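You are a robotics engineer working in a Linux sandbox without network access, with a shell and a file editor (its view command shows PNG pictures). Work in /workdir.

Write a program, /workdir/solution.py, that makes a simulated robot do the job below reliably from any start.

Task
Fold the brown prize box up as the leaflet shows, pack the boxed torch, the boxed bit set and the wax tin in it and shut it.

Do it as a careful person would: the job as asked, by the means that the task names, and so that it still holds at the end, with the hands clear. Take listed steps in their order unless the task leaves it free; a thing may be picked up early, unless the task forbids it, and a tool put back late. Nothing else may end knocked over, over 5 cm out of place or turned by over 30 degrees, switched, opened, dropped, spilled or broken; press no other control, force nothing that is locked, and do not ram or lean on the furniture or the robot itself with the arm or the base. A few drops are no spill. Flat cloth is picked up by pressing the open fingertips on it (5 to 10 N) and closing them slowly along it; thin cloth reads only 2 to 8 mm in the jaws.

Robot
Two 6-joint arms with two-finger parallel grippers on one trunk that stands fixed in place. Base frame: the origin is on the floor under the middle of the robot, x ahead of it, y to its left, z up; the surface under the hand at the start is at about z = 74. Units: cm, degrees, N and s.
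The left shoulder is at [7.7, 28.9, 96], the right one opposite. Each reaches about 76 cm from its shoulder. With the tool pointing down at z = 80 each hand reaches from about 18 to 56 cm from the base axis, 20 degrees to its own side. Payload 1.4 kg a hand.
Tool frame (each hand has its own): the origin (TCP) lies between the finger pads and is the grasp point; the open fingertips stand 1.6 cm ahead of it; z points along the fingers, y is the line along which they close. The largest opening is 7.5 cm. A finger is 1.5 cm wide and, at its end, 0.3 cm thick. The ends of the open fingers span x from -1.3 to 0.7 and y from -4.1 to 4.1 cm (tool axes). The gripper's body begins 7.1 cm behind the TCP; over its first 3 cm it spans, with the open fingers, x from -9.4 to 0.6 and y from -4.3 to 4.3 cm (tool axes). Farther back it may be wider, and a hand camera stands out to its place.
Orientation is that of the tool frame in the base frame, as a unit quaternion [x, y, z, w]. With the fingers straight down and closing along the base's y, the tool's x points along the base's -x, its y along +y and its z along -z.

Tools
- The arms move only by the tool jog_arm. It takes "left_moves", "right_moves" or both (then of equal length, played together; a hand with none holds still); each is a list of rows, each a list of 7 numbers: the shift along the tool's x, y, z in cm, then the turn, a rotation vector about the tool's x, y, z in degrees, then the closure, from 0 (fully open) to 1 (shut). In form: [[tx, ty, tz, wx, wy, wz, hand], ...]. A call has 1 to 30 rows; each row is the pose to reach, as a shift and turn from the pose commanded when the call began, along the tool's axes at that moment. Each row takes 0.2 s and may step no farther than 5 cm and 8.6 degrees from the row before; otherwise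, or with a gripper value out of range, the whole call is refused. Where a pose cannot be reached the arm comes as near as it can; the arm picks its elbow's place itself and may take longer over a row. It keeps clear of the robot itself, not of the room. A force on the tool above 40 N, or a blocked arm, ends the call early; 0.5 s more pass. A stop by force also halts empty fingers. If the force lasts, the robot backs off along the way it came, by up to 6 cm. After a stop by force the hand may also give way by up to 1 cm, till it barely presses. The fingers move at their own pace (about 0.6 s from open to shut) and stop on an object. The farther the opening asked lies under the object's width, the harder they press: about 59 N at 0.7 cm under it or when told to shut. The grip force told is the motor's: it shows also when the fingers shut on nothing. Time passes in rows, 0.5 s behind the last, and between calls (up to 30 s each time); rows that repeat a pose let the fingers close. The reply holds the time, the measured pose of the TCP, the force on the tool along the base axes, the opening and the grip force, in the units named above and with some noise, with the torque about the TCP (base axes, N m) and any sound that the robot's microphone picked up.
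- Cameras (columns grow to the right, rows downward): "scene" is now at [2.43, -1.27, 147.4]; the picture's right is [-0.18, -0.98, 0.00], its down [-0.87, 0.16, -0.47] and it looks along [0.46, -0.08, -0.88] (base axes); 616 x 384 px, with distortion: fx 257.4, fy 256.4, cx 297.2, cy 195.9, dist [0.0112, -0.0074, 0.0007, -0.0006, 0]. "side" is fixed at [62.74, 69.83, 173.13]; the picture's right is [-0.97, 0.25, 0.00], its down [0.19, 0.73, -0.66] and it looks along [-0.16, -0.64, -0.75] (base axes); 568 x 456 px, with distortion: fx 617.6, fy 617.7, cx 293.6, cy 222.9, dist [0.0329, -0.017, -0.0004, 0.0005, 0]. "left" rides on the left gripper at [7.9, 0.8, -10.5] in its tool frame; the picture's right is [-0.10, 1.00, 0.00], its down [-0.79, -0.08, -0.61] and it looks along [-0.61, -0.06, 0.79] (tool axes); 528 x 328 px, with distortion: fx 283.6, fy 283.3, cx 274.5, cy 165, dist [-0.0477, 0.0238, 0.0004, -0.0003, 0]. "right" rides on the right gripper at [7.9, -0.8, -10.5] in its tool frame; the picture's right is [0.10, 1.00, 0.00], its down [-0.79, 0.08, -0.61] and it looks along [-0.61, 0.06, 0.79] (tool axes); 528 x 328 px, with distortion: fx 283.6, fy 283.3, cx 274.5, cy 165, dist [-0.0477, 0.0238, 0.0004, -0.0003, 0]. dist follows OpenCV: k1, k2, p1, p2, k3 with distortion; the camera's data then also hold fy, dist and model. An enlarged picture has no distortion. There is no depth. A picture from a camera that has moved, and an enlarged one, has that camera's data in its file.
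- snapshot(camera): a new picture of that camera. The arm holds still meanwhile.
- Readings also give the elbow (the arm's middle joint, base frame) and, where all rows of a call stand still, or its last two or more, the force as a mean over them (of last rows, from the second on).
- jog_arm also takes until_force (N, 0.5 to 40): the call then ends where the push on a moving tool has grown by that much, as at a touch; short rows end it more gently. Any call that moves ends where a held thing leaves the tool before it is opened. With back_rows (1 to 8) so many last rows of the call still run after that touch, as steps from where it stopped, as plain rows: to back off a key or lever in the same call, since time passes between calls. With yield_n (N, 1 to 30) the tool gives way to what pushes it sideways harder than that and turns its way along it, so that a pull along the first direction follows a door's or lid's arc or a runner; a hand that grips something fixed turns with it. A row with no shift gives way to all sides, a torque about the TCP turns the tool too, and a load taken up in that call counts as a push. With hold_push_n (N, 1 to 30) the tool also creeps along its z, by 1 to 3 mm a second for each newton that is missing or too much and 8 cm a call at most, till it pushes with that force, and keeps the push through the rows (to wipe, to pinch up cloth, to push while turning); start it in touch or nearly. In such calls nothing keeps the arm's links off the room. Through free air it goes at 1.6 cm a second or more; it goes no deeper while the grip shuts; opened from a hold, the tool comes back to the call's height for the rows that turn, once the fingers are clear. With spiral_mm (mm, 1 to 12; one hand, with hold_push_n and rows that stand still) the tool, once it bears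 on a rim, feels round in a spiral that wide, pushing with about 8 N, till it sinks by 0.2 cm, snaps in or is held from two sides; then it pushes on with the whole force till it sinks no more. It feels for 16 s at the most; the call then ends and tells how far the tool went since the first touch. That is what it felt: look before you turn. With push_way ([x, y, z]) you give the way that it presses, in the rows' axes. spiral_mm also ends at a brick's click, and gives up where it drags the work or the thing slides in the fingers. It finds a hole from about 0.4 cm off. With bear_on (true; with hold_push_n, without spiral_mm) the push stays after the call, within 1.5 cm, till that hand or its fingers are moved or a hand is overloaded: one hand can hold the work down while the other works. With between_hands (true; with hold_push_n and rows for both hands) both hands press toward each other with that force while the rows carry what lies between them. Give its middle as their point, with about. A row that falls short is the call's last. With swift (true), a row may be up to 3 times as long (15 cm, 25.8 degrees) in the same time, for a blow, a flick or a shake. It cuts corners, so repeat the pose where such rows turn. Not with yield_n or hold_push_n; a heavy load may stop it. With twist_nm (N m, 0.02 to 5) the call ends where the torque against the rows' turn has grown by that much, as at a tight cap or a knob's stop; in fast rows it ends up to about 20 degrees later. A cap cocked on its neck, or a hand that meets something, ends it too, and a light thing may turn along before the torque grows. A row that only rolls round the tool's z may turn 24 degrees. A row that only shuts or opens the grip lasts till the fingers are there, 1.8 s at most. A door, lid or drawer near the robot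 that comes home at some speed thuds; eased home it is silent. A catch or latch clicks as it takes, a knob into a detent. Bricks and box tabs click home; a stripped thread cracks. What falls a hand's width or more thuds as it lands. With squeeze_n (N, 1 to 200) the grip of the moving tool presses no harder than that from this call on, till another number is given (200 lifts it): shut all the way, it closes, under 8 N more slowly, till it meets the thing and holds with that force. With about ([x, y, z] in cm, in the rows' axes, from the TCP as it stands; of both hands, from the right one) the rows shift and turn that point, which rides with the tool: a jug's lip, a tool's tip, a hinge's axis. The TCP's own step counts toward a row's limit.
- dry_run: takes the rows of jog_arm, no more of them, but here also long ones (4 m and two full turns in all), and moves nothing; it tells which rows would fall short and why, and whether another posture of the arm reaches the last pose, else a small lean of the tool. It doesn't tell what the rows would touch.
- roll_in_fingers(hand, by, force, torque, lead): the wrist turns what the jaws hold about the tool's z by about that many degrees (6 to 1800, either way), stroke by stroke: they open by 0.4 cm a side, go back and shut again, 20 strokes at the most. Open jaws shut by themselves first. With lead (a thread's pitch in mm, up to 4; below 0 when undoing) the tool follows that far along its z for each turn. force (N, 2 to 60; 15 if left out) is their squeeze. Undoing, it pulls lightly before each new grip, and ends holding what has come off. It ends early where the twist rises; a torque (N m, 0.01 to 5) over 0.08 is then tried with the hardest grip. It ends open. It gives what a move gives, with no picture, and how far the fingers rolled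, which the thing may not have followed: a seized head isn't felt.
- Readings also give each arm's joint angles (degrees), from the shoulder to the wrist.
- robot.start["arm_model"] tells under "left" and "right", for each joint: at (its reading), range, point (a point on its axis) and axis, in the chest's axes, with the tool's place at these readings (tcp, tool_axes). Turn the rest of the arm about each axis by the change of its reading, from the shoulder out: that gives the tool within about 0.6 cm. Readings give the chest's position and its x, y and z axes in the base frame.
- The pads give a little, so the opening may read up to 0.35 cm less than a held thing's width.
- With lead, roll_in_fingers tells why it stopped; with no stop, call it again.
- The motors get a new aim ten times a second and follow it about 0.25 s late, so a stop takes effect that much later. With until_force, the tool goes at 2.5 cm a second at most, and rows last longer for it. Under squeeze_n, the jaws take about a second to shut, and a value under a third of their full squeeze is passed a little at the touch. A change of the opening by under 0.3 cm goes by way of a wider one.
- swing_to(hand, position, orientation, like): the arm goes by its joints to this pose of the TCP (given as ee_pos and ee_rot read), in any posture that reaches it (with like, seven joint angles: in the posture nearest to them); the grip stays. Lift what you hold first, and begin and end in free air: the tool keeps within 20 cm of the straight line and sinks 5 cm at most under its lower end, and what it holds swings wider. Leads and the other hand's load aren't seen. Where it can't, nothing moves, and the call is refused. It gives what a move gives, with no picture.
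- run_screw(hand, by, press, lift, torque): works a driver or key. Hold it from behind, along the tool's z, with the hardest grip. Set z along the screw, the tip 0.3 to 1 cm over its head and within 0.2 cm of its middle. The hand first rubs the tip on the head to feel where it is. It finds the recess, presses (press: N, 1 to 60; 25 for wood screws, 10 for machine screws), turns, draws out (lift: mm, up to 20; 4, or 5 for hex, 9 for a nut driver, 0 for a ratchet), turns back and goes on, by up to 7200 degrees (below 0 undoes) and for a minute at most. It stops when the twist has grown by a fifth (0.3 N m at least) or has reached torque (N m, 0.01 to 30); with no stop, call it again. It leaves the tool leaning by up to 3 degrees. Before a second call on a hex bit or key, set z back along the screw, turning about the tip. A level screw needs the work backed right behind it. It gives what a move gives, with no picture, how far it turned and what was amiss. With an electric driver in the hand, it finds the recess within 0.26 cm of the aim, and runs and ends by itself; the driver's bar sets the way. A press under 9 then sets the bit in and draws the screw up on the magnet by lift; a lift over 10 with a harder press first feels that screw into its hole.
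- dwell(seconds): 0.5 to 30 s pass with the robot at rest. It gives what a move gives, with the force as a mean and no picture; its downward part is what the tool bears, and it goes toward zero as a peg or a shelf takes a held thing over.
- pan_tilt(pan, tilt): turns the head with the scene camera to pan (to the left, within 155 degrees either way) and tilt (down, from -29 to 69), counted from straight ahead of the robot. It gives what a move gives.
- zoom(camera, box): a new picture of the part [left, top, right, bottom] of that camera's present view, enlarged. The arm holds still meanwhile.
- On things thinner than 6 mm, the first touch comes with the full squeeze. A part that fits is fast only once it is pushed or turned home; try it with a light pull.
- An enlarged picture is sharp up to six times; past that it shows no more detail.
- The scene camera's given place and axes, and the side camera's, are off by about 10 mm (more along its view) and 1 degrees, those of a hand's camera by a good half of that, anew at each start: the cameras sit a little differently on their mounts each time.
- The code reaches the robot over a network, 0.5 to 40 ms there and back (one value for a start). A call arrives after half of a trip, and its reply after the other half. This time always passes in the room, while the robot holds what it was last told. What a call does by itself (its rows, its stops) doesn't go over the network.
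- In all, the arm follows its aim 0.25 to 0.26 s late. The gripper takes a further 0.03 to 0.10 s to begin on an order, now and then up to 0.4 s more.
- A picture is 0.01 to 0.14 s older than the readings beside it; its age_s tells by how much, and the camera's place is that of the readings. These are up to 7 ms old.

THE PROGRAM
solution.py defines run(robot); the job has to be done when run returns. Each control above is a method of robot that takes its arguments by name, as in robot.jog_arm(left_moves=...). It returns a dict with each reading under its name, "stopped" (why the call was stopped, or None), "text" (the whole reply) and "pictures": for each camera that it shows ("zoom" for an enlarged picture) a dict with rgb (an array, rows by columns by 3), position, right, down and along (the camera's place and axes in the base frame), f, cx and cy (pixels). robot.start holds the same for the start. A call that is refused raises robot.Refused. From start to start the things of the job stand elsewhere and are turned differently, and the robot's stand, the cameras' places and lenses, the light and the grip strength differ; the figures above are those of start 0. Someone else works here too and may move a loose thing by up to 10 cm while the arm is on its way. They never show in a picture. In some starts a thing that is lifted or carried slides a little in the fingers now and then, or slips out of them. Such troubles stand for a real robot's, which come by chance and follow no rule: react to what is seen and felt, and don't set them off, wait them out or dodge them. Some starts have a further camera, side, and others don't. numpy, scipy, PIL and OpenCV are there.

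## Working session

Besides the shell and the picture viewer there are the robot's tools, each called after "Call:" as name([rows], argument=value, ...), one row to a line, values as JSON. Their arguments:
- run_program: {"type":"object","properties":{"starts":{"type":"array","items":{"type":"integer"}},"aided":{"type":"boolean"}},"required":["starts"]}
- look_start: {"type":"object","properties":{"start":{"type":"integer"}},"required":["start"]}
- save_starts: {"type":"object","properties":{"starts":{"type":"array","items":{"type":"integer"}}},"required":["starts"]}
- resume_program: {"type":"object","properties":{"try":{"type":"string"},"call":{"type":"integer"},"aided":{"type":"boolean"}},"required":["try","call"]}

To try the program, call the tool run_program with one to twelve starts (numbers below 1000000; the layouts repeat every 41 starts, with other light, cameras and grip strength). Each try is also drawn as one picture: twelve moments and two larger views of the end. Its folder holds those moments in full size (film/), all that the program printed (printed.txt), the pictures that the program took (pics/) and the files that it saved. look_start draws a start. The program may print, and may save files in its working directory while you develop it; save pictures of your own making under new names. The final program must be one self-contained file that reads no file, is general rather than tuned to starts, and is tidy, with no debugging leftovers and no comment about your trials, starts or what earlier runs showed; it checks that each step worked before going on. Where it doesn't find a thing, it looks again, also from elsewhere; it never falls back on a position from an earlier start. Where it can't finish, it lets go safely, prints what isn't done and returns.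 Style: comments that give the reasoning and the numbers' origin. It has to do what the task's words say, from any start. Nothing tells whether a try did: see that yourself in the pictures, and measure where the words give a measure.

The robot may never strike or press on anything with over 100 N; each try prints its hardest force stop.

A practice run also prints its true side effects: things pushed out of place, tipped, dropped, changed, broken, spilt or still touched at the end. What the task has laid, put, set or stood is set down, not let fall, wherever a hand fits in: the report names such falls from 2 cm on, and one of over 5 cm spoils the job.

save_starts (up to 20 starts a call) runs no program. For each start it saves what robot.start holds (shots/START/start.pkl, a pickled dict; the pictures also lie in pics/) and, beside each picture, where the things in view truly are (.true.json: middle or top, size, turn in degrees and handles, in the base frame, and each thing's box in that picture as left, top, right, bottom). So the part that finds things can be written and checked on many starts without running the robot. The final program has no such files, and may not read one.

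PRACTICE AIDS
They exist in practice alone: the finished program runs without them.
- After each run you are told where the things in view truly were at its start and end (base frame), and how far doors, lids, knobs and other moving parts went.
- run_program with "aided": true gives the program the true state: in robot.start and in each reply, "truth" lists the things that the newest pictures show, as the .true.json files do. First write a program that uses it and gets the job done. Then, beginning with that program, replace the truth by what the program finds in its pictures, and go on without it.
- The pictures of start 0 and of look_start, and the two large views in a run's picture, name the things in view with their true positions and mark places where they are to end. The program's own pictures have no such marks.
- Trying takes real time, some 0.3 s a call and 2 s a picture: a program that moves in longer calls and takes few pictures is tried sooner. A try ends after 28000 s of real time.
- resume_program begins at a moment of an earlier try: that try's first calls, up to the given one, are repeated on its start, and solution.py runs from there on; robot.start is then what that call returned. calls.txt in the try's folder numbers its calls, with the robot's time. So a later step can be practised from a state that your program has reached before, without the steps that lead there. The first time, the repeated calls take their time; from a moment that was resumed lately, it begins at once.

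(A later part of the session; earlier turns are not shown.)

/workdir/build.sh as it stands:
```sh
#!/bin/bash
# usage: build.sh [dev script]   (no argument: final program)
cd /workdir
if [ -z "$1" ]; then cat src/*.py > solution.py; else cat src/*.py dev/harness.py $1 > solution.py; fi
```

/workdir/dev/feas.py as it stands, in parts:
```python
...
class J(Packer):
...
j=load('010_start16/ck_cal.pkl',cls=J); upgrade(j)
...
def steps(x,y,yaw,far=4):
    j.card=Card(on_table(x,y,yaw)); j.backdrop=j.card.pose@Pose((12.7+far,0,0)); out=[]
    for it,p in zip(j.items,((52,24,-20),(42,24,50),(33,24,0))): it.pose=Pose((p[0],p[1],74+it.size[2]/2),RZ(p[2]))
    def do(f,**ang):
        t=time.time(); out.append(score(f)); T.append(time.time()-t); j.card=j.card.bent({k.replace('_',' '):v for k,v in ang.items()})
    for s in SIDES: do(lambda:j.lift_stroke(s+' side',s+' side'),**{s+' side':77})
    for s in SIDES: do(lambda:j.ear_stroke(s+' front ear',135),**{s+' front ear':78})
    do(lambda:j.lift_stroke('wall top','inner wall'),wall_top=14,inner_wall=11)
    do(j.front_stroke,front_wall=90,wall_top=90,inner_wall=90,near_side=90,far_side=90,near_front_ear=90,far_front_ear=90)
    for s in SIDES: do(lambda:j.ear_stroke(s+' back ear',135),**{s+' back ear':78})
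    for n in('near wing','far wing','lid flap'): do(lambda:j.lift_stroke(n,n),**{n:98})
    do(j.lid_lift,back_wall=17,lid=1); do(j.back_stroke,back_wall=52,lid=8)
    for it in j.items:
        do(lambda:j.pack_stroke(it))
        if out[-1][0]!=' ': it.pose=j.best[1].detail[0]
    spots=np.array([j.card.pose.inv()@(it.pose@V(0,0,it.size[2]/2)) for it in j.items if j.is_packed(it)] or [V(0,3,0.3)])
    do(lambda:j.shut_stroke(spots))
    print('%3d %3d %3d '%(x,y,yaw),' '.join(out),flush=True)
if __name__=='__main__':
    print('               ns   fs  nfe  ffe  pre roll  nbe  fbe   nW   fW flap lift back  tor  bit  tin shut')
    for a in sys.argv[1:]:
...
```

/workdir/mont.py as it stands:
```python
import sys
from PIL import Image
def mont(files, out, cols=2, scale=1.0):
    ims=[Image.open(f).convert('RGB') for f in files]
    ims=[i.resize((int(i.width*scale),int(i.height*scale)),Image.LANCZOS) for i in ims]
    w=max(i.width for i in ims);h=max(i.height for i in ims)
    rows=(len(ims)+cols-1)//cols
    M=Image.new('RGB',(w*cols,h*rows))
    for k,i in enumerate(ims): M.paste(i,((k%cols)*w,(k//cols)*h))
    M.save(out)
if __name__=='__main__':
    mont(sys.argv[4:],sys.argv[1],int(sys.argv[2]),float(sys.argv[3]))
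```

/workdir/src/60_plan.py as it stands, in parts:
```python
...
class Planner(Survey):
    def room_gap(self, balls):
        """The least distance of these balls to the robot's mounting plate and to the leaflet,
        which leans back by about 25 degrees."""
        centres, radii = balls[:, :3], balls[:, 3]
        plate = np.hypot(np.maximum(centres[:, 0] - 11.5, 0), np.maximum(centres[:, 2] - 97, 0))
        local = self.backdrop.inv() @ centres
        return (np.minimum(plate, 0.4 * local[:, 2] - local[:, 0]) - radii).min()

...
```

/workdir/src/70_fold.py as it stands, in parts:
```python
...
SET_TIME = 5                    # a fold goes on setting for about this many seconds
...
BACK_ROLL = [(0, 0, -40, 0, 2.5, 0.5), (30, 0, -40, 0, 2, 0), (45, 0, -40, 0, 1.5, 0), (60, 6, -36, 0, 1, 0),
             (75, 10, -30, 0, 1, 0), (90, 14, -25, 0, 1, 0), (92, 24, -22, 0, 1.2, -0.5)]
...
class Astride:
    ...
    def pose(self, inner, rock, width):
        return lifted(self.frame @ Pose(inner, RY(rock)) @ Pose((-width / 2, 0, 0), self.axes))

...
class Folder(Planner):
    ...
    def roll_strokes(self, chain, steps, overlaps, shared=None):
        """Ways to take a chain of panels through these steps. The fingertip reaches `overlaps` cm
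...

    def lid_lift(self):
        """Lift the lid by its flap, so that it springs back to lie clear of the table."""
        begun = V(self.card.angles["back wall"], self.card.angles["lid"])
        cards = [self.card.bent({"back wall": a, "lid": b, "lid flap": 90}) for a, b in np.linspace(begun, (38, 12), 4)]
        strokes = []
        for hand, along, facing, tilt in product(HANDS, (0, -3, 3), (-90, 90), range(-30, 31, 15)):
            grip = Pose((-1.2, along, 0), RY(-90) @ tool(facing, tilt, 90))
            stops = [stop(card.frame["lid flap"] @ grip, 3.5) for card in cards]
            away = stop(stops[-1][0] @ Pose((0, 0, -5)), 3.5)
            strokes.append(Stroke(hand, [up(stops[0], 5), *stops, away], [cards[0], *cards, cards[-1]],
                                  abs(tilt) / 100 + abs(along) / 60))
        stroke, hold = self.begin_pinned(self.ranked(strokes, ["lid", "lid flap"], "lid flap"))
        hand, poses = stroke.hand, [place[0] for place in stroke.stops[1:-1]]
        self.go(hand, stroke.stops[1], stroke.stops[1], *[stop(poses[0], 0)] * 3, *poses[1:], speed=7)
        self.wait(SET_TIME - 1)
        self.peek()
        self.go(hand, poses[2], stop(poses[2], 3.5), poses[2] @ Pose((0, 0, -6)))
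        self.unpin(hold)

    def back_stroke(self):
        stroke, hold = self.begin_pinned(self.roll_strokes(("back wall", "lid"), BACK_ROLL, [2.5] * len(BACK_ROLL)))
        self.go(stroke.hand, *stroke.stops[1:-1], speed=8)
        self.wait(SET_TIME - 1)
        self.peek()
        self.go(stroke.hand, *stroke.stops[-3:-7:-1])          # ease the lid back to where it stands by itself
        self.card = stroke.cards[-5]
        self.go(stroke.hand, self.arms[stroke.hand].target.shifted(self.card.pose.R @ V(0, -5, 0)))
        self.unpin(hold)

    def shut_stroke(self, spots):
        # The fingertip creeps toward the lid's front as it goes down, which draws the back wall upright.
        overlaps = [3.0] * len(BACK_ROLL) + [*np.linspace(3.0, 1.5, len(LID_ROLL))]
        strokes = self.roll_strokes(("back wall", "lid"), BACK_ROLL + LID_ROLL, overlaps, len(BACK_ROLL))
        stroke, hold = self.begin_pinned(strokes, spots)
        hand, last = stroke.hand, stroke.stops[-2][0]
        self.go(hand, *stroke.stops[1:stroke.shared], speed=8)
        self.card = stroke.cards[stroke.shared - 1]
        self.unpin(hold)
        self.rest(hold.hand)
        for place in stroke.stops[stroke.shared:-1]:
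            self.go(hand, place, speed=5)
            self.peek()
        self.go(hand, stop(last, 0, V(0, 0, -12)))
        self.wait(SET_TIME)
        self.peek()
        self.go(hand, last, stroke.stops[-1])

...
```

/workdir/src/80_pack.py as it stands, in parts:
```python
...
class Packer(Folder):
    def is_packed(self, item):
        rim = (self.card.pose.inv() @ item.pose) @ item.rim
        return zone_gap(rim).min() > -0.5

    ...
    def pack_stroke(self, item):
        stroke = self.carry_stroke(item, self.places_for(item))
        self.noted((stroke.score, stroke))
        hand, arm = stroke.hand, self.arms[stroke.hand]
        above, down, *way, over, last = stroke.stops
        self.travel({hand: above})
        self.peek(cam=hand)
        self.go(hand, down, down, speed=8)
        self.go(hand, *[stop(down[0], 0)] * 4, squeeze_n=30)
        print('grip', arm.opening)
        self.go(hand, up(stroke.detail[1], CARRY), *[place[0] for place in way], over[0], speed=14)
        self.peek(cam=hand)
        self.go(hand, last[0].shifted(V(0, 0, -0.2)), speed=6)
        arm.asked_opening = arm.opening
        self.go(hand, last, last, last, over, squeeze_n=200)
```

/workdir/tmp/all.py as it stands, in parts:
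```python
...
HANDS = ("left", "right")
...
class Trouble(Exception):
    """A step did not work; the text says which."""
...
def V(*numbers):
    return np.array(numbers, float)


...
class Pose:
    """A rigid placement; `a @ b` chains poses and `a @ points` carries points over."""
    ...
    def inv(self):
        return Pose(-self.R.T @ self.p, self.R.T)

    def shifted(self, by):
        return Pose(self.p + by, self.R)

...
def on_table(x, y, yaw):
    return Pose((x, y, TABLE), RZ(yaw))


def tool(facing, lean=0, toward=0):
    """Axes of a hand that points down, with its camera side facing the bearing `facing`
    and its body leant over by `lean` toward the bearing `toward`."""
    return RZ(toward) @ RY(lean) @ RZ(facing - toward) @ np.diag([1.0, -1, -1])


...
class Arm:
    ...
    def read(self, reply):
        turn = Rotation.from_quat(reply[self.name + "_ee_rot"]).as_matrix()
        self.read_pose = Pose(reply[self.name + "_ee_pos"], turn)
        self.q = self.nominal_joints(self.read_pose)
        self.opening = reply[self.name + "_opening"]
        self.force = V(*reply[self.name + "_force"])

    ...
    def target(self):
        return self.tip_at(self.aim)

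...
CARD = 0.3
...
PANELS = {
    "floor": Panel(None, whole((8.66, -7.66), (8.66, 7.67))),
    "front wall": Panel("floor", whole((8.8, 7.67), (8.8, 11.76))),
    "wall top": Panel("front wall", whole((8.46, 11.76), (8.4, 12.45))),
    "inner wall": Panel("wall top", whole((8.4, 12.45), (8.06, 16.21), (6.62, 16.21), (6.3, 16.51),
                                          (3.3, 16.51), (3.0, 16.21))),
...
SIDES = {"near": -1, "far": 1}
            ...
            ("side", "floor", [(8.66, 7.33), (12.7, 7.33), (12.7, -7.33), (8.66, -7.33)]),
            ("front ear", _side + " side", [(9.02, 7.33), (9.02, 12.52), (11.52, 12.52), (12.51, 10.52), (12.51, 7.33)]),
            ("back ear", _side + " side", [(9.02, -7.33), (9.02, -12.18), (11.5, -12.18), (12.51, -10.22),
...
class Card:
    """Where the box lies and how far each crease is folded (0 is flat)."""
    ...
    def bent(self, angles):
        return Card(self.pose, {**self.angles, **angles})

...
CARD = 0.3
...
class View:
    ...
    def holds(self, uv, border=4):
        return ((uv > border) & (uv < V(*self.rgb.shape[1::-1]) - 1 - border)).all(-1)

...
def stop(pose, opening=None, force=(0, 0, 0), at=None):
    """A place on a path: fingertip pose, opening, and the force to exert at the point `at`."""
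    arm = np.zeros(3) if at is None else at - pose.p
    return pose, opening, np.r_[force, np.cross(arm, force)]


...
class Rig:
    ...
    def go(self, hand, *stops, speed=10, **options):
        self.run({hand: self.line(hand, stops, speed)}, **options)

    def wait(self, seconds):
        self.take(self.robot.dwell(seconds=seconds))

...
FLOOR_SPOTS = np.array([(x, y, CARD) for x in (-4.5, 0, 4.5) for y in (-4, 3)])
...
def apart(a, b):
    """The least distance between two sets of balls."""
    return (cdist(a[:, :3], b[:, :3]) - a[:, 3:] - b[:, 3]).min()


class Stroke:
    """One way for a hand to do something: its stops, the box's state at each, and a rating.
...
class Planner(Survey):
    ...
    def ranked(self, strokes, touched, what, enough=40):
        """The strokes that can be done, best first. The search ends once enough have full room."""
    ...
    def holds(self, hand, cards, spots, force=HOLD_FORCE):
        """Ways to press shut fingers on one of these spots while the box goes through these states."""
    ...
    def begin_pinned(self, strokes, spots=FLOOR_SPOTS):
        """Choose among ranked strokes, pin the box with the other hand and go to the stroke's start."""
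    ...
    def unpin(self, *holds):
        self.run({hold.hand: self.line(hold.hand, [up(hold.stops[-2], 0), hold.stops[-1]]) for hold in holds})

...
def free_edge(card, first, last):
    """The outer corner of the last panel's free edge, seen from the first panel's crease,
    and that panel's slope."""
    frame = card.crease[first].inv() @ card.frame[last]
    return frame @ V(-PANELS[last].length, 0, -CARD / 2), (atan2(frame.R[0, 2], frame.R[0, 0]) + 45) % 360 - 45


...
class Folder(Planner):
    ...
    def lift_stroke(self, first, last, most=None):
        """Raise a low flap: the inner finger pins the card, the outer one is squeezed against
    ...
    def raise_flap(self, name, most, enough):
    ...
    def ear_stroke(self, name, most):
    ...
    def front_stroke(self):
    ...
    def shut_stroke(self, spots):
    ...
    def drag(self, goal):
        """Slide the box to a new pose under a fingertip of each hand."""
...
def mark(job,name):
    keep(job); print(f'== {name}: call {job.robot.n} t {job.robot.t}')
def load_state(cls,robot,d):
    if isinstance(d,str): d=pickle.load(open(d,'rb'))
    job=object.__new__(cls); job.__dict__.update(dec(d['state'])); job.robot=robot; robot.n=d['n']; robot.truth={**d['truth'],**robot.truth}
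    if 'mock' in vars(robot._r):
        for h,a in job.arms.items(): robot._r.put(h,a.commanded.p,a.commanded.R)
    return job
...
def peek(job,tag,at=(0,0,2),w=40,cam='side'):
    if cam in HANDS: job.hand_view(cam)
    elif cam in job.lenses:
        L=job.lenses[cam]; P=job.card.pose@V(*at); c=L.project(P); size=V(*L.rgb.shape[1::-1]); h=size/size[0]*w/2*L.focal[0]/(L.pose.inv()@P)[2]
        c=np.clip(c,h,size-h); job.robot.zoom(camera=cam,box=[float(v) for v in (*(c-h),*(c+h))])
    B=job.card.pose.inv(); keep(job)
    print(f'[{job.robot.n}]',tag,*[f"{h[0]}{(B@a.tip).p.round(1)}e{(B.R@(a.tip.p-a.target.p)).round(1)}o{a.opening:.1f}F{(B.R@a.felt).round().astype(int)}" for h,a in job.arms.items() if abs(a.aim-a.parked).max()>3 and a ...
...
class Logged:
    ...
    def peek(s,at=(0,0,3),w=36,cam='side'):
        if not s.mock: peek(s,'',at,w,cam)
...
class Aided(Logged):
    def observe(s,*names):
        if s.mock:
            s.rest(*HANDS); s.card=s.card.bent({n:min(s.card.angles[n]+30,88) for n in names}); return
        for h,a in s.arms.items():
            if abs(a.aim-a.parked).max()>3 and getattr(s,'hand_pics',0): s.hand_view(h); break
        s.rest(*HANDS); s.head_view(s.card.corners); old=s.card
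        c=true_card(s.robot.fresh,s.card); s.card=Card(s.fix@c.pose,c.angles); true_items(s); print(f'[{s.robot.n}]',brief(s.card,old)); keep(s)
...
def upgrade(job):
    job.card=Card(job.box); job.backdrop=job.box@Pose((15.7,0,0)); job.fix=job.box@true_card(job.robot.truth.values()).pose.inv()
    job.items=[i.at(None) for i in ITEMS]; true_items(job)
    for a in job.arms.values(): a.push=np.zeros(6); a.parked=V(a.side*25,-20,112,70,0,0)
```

```bash
cd /workdir; python - <<'E'
s=open('src/70_fold.py').read()
a=s.index("    def lid_lift(self):"); b=s.index("    def shut_stroke")
s=s[:a]+'''    def back_stroke(self):
        """Stand the back wall up, holding the lid by a wing, which may pivot between the pads."""
        begun = V(self.card.angles["back wall"], self.card.angles["lid"])
        angles = np.linspace(begun, (88, 12), 9)
        cards = [self.card.bent({"back wall": wall, "lid": lid}) for wall, lid in angles]
        turns, strokes = angles.sum(1) - begun.sum(), []
        for hand, side, facing, tilt, share in product(HANDS, SIDES, (-90, 90), (-40, -30, -20), (0.7, 0.55, 0.4)):
            wing = side + " wing"
            spot = PANELS[wing].flat.inv() @ V(9.3 * SIDES[side], -18, CARD / 2)
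            stops = [stop(Pose(card.frame[wing] @ spot, card.pose.R @ tool(facing, tilt + share * turn, 90)), 3)
                     for card, turn in zip(cards, turns)]
            strokes.append(Stroke(hand, [stop(stops[0][0] @ Pose((0, 0, -6)), 3), *stops], [cards[0], *cards], 0.7 - share))
        stroke, hold = self.begin_pinned(self.ranked(strokes, ["lid", "near wing", "far wing"], "lid"))
        hand, poses = stroke.hand, [place[0] for place in stroke.stops[1:]]
        self.go(hand, stroke.stops[1], stroke.stops[1], *[stop(poses[0], 0)] * 4, speed=7, squeeze_n=14)
        self.peek()
        self.go(hand, *poses[1:], speed=7)
        self.wait(SET_TIME - 1)
        self.peek()
        # Ease the lid back to where it stands by itself.
        self.go(hand, *poses[-2:-5:-1], *[stop(poses[-4], 3)] * 2, poses[-4] @ Pose((0, 0, -6)), squeeze_n=200)
        self.card = cards[-4]
        self.unpin(hold)

'''+s[b:]
open('src/70_fold.py','w').write(s)
s=open('dev/feas.py').read()
s=s.replace("do(j.lid_lift,back_wall=17,lid=1); ","").replace(" flap lift back"," flap back")
open('dev/feas.py','w').write(s)
E
(python dev/feas.py 39,-12,4 36,-4,0 36,-8,15 36,-8,-15 42,-6,0 > tmp/f1.txt &  python dev/feas.py 33,-10,0 42,-14,0 36,-16,0 45,-8,0 36,-14,-20 > tmp/f2.txt; wait); cat tmp/f1.txt tmp/f2.txt
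```

```text
               ns   fs  nfe  ffe  pre roll  nbe  fbe   nW   fW flap back  tor  bit  tin shut
 39 -12   4  r 10 r 10 l  7 l  6 r 10 l  9 r  7 r  8 r 10 r 10 r 10   xx l -2 l  8 l  0 r  9
 36  -4   0  r 10 r 10 l  7 l  3 l 10 l  9 r  8 r  4 r 10 r 10 r 10   xx l -4 l 10 l  8 r  9
 36  -8  15  r 10 r 10 l  7 l  7 r 10 l  9 r  8 r  4 r 10 r 10 r 10 r  0   --   xx   xx   xx
 36  -8 -15  r 10 r 10 l  7 l  5 l 10 l  8 r  7 r  7 r 10 r 10 r 10   xx l 10 l 10 l  7 r  9
 42  -6   0  r 10 r  8 l  7 l  5 l  8 l  9 r  7 r  6 r 10 r 10 r 10   xx l  8 l  8 l  8 r  9
[0.  0.1 4.4 3.1 0.1 1.1 2.3 2.9 0.  0.  0.  3.  0.7 1.4 1.2 1.6]
               ns   fs  nfe  ffe  pre roll  nbe  fbe   nW   fW flap back  tor  bit  tin shut
 33 -10   0  r 10 r 10 l  6 l  2 r 10 l  9 r  7 r  4 r 10 r 10 r 10 r  1   --   xx   xx r  1
 42 -14   0  r 10 r 10 l  7 l  6 r 10 l  7 r  7 r  8 r 10 r 10 r 10   xx l  7 l  8 l  5 r  9
 36 -16   0  r 10 r 10 l  8 l  6 r 10 l  9 r  8 r  8 r 10 r 10 r 10 r  1 l -4 l  7 l  8 r  9
 45  -8   0  r 10 r  9 l  7 l  6 r  8 l  7 r  7 r  8 r 10 r 10 r 10   xx l  8 l  7 l  6 r  9
 36 -14 -20  r 10 r 10 l  7 l  6 r 10 l  7 r  7 r  7 r 10 r 10 r 10   xx l  8 l  7 l  7 r  9
[0.  0.  3.8 3.7 0.  1.3 4.3 2.5 0.  0.  0.  2.8 0.9 1.7 2.4 1.3]
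```

```bash
cd /workdir; cat > tmp/a1.py <<'E'
import sys;sys.path.insert(0,'/workdir/dev')
from feas import *
ang={n:90 for n in PANELS}; ang.update({'floor':0,'back wall':0,'lid':0,'near back ear':78,'far back ear':78,'near wing':98,'far wing':98,'lid flap':100})
j.card=Card(on_table(39,-12,4),ang); j.backdrop=j.card.pose@Pose((16.7,0,0))
def bp(strokes,spots=FLOOR_SPOTS):
    B=j.card.pose.inv()
    cards = [strokes[0].cards[k] for k in np.linspace(0, strokes[0].shared - 1, 5).astype(int)]
    H=j.holds('left',cards,spots); print(len(H))
    for s in strokes:
        g=[apart(s.balls,h.balls) for h in H]; h=H[int(np.argmax(g))]
        print(s.hand,round(s.score,2),B@s.stops[1][0].p,B.R@s.stops[1][0].R[:,0],-B.R@s.stops[-1][0].R[:,2],round(max(g),1),B@h.stops[1][0].p,-B.R@h.stops[1][0].R[:,2],round(h.score,2))
    raise Stop
j.begin_pinned=bp
try: j.back_stroke()
except Stop: pass
E
python tmp/a1.py
```

```text
52
right 1.0 [ -8.1  -18.     1.19] [ 0.   -0.94 -0.34] [0.   0.77 0.64] -1.3 [4.5  3.   0.25] [0.38 0.45 0.81] 0.6
right 0.41 [ -8.1  -18.     1.19] [ 0.   -0.94 -0.34] [0.   0.57 0.82] 0.4 [4.5  3.   0.25] [0.38 0.45 0.81] 0.6
right 0.15 [ -8.1  -18.     1.19] [ 0.   -0.87 -0.5 ] [0.   0.64 0.77] -0.2 [4.5  3.   0.25] [0.38 0.45 0.81] 0.6
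```

```bash
cd /workdir; python - <<'E'
s=open('src/70_fold.py').read()
a=s.index("    def back_stroke(self):"); b=s.index("    def shut_stroke")
s=s[:a]+'''    def lid_lift(self):
        """Lift the lid by a wing, so that it springs back to lie clear of the table."""
        angles = np.linspace((self.card.angles["back wall"], self.card.angles["lid"]), (44, 8), 5)
        cards = [self.card.bent({"back wall": wall, "lid": lid}) for wall, lid in angles]
        turns, strokes = angles.sum(1) - angles[0].sum(), []
        for hand, side, facing, tilt, place in product(HANDS, SIDES, (-90, 90), (-30, -20, -10, 0), (-22, -19)):
            wing = side + " wing"
            spot = PANELS[wing].flat.inv() @ V(9.5 * SIDES[side], place, CARD / 2)
            stops = [stop(Pose(card.frame[wing] @ spot, card.pose.R @ tool(facing, tilt + 0.85 * turn, 90)), 3.5)
                     for card, turn in zip(cards, turns)]
            strokes.append(Stroke(hand, [stop(stops[0][0] @ Pose((0, 0, -6)), 3.5), *stops], [cards[0], *cards]))
        stroke, hold = self.begin_pinned(self.ranked(strokes, ["lid", "near wing", "far wing"], "lid"))
        hand, poses = stroke.hand, [place[0] for place in stroke.stops[1:]]
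        self.go(hand, stroke.stops[1], stroke.stops[1], *[stop(poses[0], 0)] * 3, *poses[1:], speed=7, squeeze_n=20)
        self.wait(SET_TIME - 1)
        self.peek()
        self.go(hand, poses[3], poses[2], stop(poses[2], 3.5), poses[2], poses[2] @ Pose((0, 0, -6)), squeeze_n=200)
        self.card = cards[2]
        self.unpin(hold)

    def back_stroke(self):
        stroke, hold = self.begin_pinned(self.roll_strokes(("back wall", "lid"), BACK_ROLL, [2.5] * len(BACK_ROLL)))
        self.go(stroke.hand, *stroke.stops[1:-1], speed=8)
        self.wait(SET_TIME - 1)
        self.peek()
        self.go(stroke.hand, *stroke.stops[-3:-7:-1])          # ease the lid back to where it stands by itself
        self.card = stroke.cards[-5]
        self.go(stroke.hand, self.arms[stroke.hand].target.shifted(self.card.pose.R @ V(0, -5, 0)))
        self.unpin(hold)

'''+s[b:]
open('src/70_fold.py','w').write(s)
s=open('dev/feas.py').read()
s=s.replace("do(j.back_stroke","do(j.lid_lift,back_wall=22,lid=1); do(j.back_stroke").replace(" flap back"," flap lift back")
open('dev/feas.py','w').write(s)
E
(python dev/feas.py 39,-12,4 36,-8,15 42,-6,0 > tmp/f1.txt &  python dev/feas.py 46,-16,0 42,-14,20 49,-15,-6 > tmp/f2.txt; wait); cat tmp/f1.txt tmp/f2.txt
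```

```text
               ns   fs  nfe  ffe  pre roll  nbe  fbe   nW   fW flap lift back  tor  bit  tin shut
 39 -12   4  r 10 r 10 l  7 l  6 r 10 l  9 r  7 r  8 r 10 r 10 r 10 r  9 r  3 l -2 l  8 l  0 r  9
 36  -8  15  r 10 r 10 l  7 l  7 r 10 l  9 r  8 r  4 r 10 r 10 r 10 r  7 r  1   --   xx   xx   xx
 42  -6   0  r 10 r  8 l  7 l  5 l  8 l  9 r  7 r  6 r 10 r 10 r 10 r  3 r  4 l  8 l  8 l  8 r  9
[0.  0.  4.1 3.  0.  1.  2.2 2.9 0.  0.  0.  0.9 2.8 0.7 1.3 1.1 1.5]
               ns   fs  nfe  ffe  pre roll  nbe  fbe   nW   fW flap lift back  tor  bit  tin shut
 46 -16   0  r 10 r 10 l  7 l  5 r 10 l  6 r  8 r  8 r 10 r 10 r 10 r  9 r  4 l  7 r  3   -- r  7
 42 -14  20  r 10 r 10 l  7 l  7 r 10 l  8 r  8 r  7 r 10 r 10 r 10 r  9 r  1   --   xx   xx r -1
 49 -15  -6  r  8 r  5 l  7   xx r  8 l  6 r  8 r  8 r 10 r 10 r 10 r  6 r  4 l  5 r  3   -- r  8
[0.  0.  3.8 1.6 0.  1.  1.6 1.5 0.  0.  0.  1.1 1.1 1.1 2.6 1.7 0.6]
```

```bash
cd /workdir; cat > dev/x.py <<'E'
class Job(Aided,Packer): pass
def sequence(job):
    A=lambda n:job.card.angles[n]
    def fake(**k):
        if job.mock: job.card=job.card.bent({n.replace('_',' '):v for n,v in k.items()})
    def ear(n):
        for most in (135,150):
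            if A(n)<62: job.ear_stroke(n,most); fake(**{n:50}); job.observe(n)
        if A(n)<55: raise Trouble(n)
    if A('inner wall')<75:
        for s in SIDES: job.raise_flap(s+' side',142,70)
        mark(job,'sides')
        for s in SIDES: ear(s+' front ear')
        mark(job,'ears')
        for _ in range(3):
            if free_edge(job.card,'front wall','inner wall')[0][2]<1.3:
                job.lift_stroke('wall top','inner wall'); job.observe(); fake(wall_top=14,inner_wall=11)
        mark(job,'pre')
        job.front_stroke(); fake(front_wall=90,wall_top=90,inner_wall=90,near_side=90,far_side=90,near_front_ear=90,far_front_ear=90); job.observe(); mark(job,'front')
        if A('inner wall')+A('wall top')<165: return
    for s in SIDES: ear(s+' back ear')
    mark(job,'bears')
    for s in SIDES: job.raise_flap(s+' wing',165,86)
    job.raise_flap('lid flap',172,87); mark(job,'wings')
    if A('back wall')<15: job.lid_lift(); job.observe()
    if A('back wall')<42: job.back_stroke(); job.observe()
    mark(job,'back')
    for it in job.items:
        if not job.is_packed(it):
            job.pack_stroke(it); job.observe(); print(it.name,job.card.pose.inv()@it.pose.p)
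    mark(job,'packed')
    spots=np.array([job.card.pose.inv()@(it.pose@V(0,0,it.size[2]/2)) for it in job.items if job.is_packed(it)])
    job.shut_stroke(spots); job.observe(); job.wait(5); job.peek()
def script(robot):
    job=load_state(Job,robot,'/workdir/runs/010_start16/ck_cal.pkl'); upgrade(job); job.hand_pics=1
    job.observe()
    try:
        job.drag(on_table(38,-14,0)); job.observe(); mark(job,'drag')
        sequence(job)
    except Trouble as e: print('TROUBLE',e); job.peek()
E
python - <<'E'
s=open('/workdir/src/80_pack.py').read()
s=s.replace("""        self.go(hand, last, last, last, over, squeeze_n=200)
""","""        self.go(hand, last, last, last, over, squeeze_n=200)
        item.pose = stroke.detail[0]
""")
open('/workdir/src/80_pack.py','w').write(s)
E
./build.sh dev/x.py; time python dev/mock0.py 16 2>&1 | tail -30 | cut -c1-400
```

```text
== drag: call 64 t 18.4
<1.00 r[-9  0]z[-1  0]> sq:0/3.2 6:0/3.2 held:0/3.2 <1.00 r[-9  0]z[-1  0]> sq:0/3.7 7:0/3.7 held:0/2.0 <1.00 r[-8  0]z[-1  0]> held:0/3.0 <1.00 r[9 0]z[1 0]> sq:0/3.2 6:0/3.2 held:0/3.2 <1.00 r[9 0]z[1 0]> sq:0/3.7 7:0/3.7 held:0/2.0 <1.00 r[8 0]z[1 0]> held:0/3.0 == sides: call 124 t 138.80000000000007
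<0.70 l[-11  11]z[-6  2] r[ 0 -4]z[0 0]> held:-0/0.0 <0.47 l[11 11]z[-1  6] r[-4 -4]z[0 0]> held:-0/0.0 == ears: call 138 t 173.00000000000006
<0.94 r[-2 13]z[0 1]> sq:0,0/2.8 6:0,0/2.8 held:0,0/2.8 == pre: call 149 t 193.9
<0.94 l[ 0 17]z[0 6] r[-4 -4]z[-1 -3]> == front: call 165 t 222.70000000000002
<0.74 r[-11 -11]z[-2 -2] l[-4  3]z[2 2]> held:0/0.0 <0.78 r[ 10 -11]z[ 0 -3] l[-4  3]z[-2  3]> held:0/0.0 == bears: call 179 t 259.3
<1.00 r[ -8 -19]z[-1  0]> sq:0/4.0 6:0/4.0 held:0/4.0 <1.00 r[ -8 -19]z[-1  0]> sq:0/4.2 7:0/4.2 held:0/1.7 <1.00 r[ -8 -19]z[-1  0]> held:0/2.4 <1.00 r[  8 -19]z[1 0]> sq:0/4.0 6:0/4.0 held:0/4.0 <1.00 r[  8 -19]z[1 0]> sq:0/4.2 7:0/4.2 held:0/1.7 <1.00 r[  8 -19]z[1 0]> held:0/2.4 <1.00 r[  0 -26]z[ 0 -1]> sq:0/4.1 6:0/4.1 held:0/4.1 <1.00 r[  0 -26]z[ 0 -1]> sq:0/4.2 7:0/4.2 held:0/1.6 <1.00 r[
<0.94 r[  8 -22]z[ 0 -5] l[-4  3]z[-2  3]> <0.14 r[  0 -26]z[ 0 -6] l[4 3]z[-4  4]> == back: call 284 t 471.59999999999945
TROUBLE no hand can reach the boxed torch
end call 284 t 471.59999999999945 cpu 19
mock ok 471.59999999999945 226
real	0m18.718s
user	0m16.991s
sys	0m1.798s
```

```bash
cd /workdir; cat tmp/lay.py | head -40; python mont.py tmp/m.png 4 0.62 $(for i in 0 1 2 3 4 5 6 7 8 9 10 11 12 13 14 15 16 17 18 19; do echo shots/$i/pics/000_scene.png; done)
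```

```text
import sys;sys.path.insert(0,'dev')
from off import *
ims=[]
for n in range(20):
    st=pickle.load(open(f'shots/{n}/start.pkl','rb')); p=st['pictures']['scene']; v=View(p,camera_pose(p))
    X,Y=np.meshgrid(np.arange(80,5,-1/2.6),np.arange(45,-75,-1/2.6),indexing='ij')
    uv=v.project(np.stack([X,Y,0*X+74],-1)); im=(sample(v.rgb,uv)*v.holds(uv,0)[...,None]).astype(np.uint8)
    im=np.clip(im*1.5,0,255).astype(np.uint8).copy()
    for x in (20,40,60):
        for y in (-60,-40,-20,0,20,40): cv2.circle(im,(int((45-y)*2.6),int((80-x)*2.6)),1 if y else 2,(0,255,255),-1)
    cv2.putText(im,str(n),(2,14),0,0.5,(255,255,0),1); ims.append(im)
cv2.imwrite('tmp/m.png',np.vstack([np.hstack(ims[i:i+4]) for i in range(0,20,4)])[...,::-1])
j=load(30,99)
name='far side';crease=j.card.crease[name]
for hand, along, facing, tilt in product(HANDS, (0,-4,4), (-90, 90), (0, -12, 12)):
    pinch = Pinch(crease, along, facing, tilt, 3)
    stops = [up(pinch.at(-3, 7.5), 5.5), pinch.at(-3, 7.5, PINCH_FORCE), pinch.at(14, 5.5, PINCH_FORCE)]
    a=j.arms[hand]; q=a.joints_for(stops[0][0])
    if joint_margin(q)>-3: print(hand,along,facing,tilt,q.round(),round(j.room_gap(arm_balls(a,q,7.5)),1), j.rate(Stroke(hand,stops,[j.card]*3),[name,'floor']).score)
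```

View /workdir/tmp/m.png

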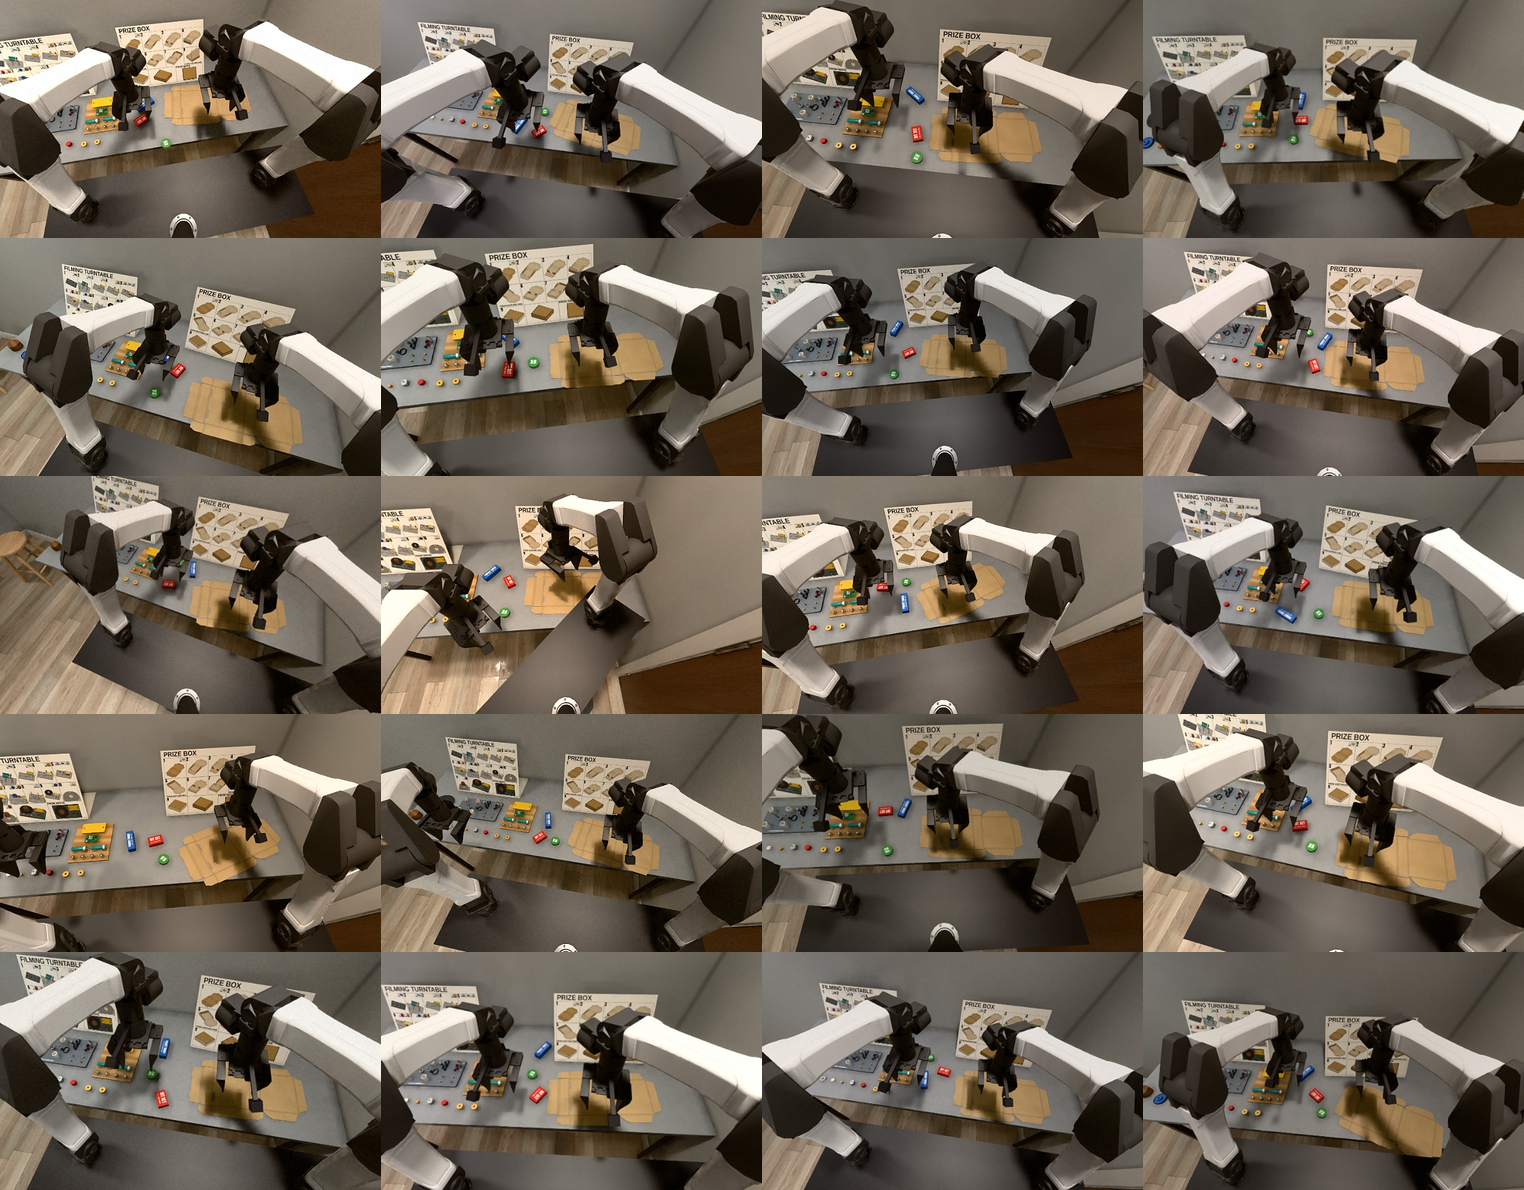

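```bash
cd /workdir; python - <<'E'
s=open('/workdir/src/60_plan.py').read()
s=s.replace("np.minimum(plate, 0.4 * local[:, 2] - local[:, 0])","np.minimum(plate, np.maximum(0.4 * local[:, 2] - local[:, 0], local[:, 1] - 22))")
open('/workdir/src/60_plan.py','w').write(s)
E
./build.sh dev/x.py; time python dev/mock0.py 16 2>&1 | tail -12 | cut -c1-200
```

```text
<0.74 r[-11 -11]z[-2 -2] l[-4  3]z[2 2]> held:0/0.0 <0.78 r[ 10 -11]z[ 0 -3] l[-4  3]z[-2  3]> held:0/0.0 == bears: call 179 t 259.3
<1.00 r[ -8 -19]z[-1  0]> sq:0/4.0 6:0/4.0 held:0/4.0 <1.00 r[ -8 -19]z[-1  0]> sq:0/4.2 7:0/4.2 held:0/1.7 <1.00 r[ -8 -19]z[-1  0]> held:0/2.4 <1.00 r[  8 -19]z[1 0]> sq:0/4.0 6:0/4.0 held:0/4.0 <1.
<0.94 r[  8 -22]z[ 0 -5] l[-4  3]z[-2  3]> <0.14 r[  0 -26]z[ 0 -6] l[4 3]z[-4  4]> == back: call 284 t 471.59999999999945
<0.85 l[15 33]z[-3  0]> grip 0.0
boxed torch [-1.4   2.28  1.6 ]
<0.85 r[-10  28]z[-2 -1]> grip 0.0
boxed bit set [ 3.5  -2.35  1.3 ]
<0.75 l[ 0 35]z[0 0]> grip 0.0
wax tin [-2.8  -4.34  1.3 ]
== packed: call 305 t 526.8999999999994
<0.88 r[  0 -17]z[ 0 -6] l[-1  2]z[0 6]> end call 320 t 556.3999999999992 cpu 24
mock ok 556.3999999999992 262
real	0m24.578s
user	0m22.745s
sys	0m1.822s
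```

Call:
resume_program(try="runs/010_start16", call=58, aided=true)

```text
start 16: the program ran to its end; ended at 281 s after 88 calls; force stops 1, the hardest at 40 N; side effects: prize is still touched; picture: runs/031_start16/film.png
truly, at the start (base frame, cm): brown prize box middle [40.1, -11.9, 74.1], turned -177.0 degrees; boxed torch middle [54.6, 19.0, 75.3], turned -179.0 degrees; brown prize box inside top [40.1, -12.1, 74.3], turned -177.0 degrees; boxed bit set middle [30.2, 15.0, 75.0], turned -155.0 degrees; wax tin middle [40.4, 21.6, 75.0], turned 174.0 degrees; brown prize box right side middle [29.4, -12.4, 74.1], turned to 0.0 degrees (shut 90.0, open 0.0); brown prize box right front ear middle [29.0, -2.5, 74.1], turned to -0.0 degrees (shut 90.0, open 0.0); brown prize box right back ear middle [29.8, -22.0, 74.1], turned to 0.0 degrees (shut 90.0, open 0.0); brown prize box front wall middle [39.7, -2.2, 74.1], turned to -0.0 degrees (shut 90.0, open 0.0); steel ball middle [37.3, 32.0, 75.9], turned -90.0 degrees; brown prize box wall top middle [39.5, 0.2, 74.1], turned to 0.0 degrees (shut 90.0, open 0.0); brown prize box inner wall middle [39.4, 2.5, 74.1], turned to 0.0 degrees (shut 90.0, open 0.0); steel ball middle [37.3, 36.0, 75.9], turned -90.0 degrees; brown prize box back wall middle [40.5, -21.6, 74.1], turned to -0.0 degrees (shut 90.0, open 0.0); teal cell middle [41.5, 33.8, 75.7], turned -90.0 degrees; thumb nut middle [30.2, 39.5, 74.6], turned -90.0 degrees
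truly, at the end (base frame, cm): brown prize box middle [37.7, -12.9, 74.1], turned -177.0 degrees; boxed torch middle [54.6, 19.0, 75.3], turned -179.0 degrees; brown prize box inside top [37.7, -13.1, 74.3], turned -177.0 degrees; boxed bit set middle [30.2, 15.0, 75.0], turned -155.0 degrees; wax tin middle [40.4, 21.6, 75.0], turned 174.0 degrees; brown prize box right side middle [27.8, -13.4, 75.8], turned to 51.1 degrees (shut 90.0, open 0.0); brown prize box right front ear middle [27.3, -3.5, 75.7], turned to 0.0 degrees (shut 90.0, open 0.0); brown prize box right back ear middle [28.3, -23.0, 75.7], turned to 0.2 degrees (shut 90.0, open 0.0); brown prize box front wall middle [37.3, -3.2, 74.2], turned to 0.1 degrees (shut 90.0, open 0.0); brown prize box back wall middle [38.2, -22.6, 74.2], turned to 0.1 degrees (shut 90.0, open 0.0); brown prize box wall top middle [37.1, -0.8, 74.2], turned to 0.0 degrees (shut 90.0, open 0.0); brown prize box inner wall middle [37.0, 1.5, 74.2], turned to -0.0 degrees (shut 90.0, open 0.0); brown prize box left side middle [48.4, -12.4, 74.2], turned to 0.5 degrees (shut 90.0, open 0.0); brown prize box right lid wing middle [28.9, -32.6, 74.2], turned to 0.2 degrees (shut 90.0, open 0.0); brown prize box lid middle [38.6, -31.8, 74.2], turned to -0.2 degrees (shut 90.0, open 0.0); brown prize box left front ear middle [47.9, -2.5, 74.2], turned to 0.1 degrees (shut 90.0, open 0.0)
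truly, parts that move: brown prize box right side turns from 90 (shut) to 0 (open) degrees: 0 at the start, 0 to 90 on the way, 51.1 at the end; brown prize box right front ear turns from 90 (shut) to 0 (open) degrees: -0 at the start, -0 to -0 on the way, 0 at the end; brown prize box right back ear turns from 90 (shut) to 0 (open) degrees: 0 at the start, 0 to 0.2 on the way, 0.2 at the end; brown prize box front wall turns from 90 (shut) to 0 (open) degrees: -0 at the start, -0 to 0.4 on the way, 0.1 at the end; brown prize box wall top turns from 90 (shut) to 0 (open) degrees: 0 at the start, 0 to 0 on the way, 0 at the end; brown prize box inner wall turns from 90 (shut) to 0 (open) degrees: 0 at the start, 0 to 0 on the way, -0 at the end; brown prize box back wall turns from 90 (shut) to 0 (open) degrees: -0 at the start, -0 to 0.3 on the way, 0.1 at the end; brown prize box right lid wing turns from 90 (shut) to 0 (open) degrees: 0 at the start, 0 to 0.2 on the way, 0.2 at the end
[61] (39.1,-12.1,1.5) 
[68] (38.6,-13.1,1.5) 
== drag: call 68 t 133.6
<1.00 r[-9  0]z[-1  0]> sq:0/6.8 6:14/6.7 12:4/5.0 18:4/3.3 held:4/3.3 [82] (38.2,-13.1,1.5) 
<1.00 r[-9  0]z[-1  0]> sq:4/6.7 6:18/6.6 12:29/6.5 18:40/6.3 24:49/6.0 held:49/6.0 [96] (38.0,-13.1,1.5) 
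<1.00 r[-9  0]z[-1  0]> sq:24/6.4 6:41/6.1 12:52/5.8 18:64/5.4 24:80/4.2 held:89/3.2 [110] (38.1,-13.2,1.5) 
<1.00 r[-9  0]z[-1  0]> sq:48/6.3 6:88/3.2 held:88/3.2 [120] (37.8,-13.1,1.5) 
<1.00 r[-9  0]z[-1  0]> sq:49/5.5 6:90/3.2 held:90/3.2 [130] (37.2,-13.1,1.5) 
<1.00 r[-9  0]z[-1  0]> sq:50/6.4 6:86/3.4 held:86/3.4 [140] (36.8,-13.1,1.5) 
<1.00 r[-9  0]z[-1  0]> sq:49/6.2   >>[145] stopped in row 2 (right hand): the force on the tool passed its limit at 40 N (the readings are from after the stop); the commanded pose is now the me
TROUBLE a move was stopped (stopped in row 2 (right hand): the force on the tool passed its limit at 40 N (the readings are from after the stop); the commanded pose is now the measured one)
[146]  r[-8.8 -0.2  0.3]e[-0.   0.1  0. ]o5.1F[0 0 0] (37.8,-12.9,2.9) ns=51
end call 146 t 280.5 cpu 2
```

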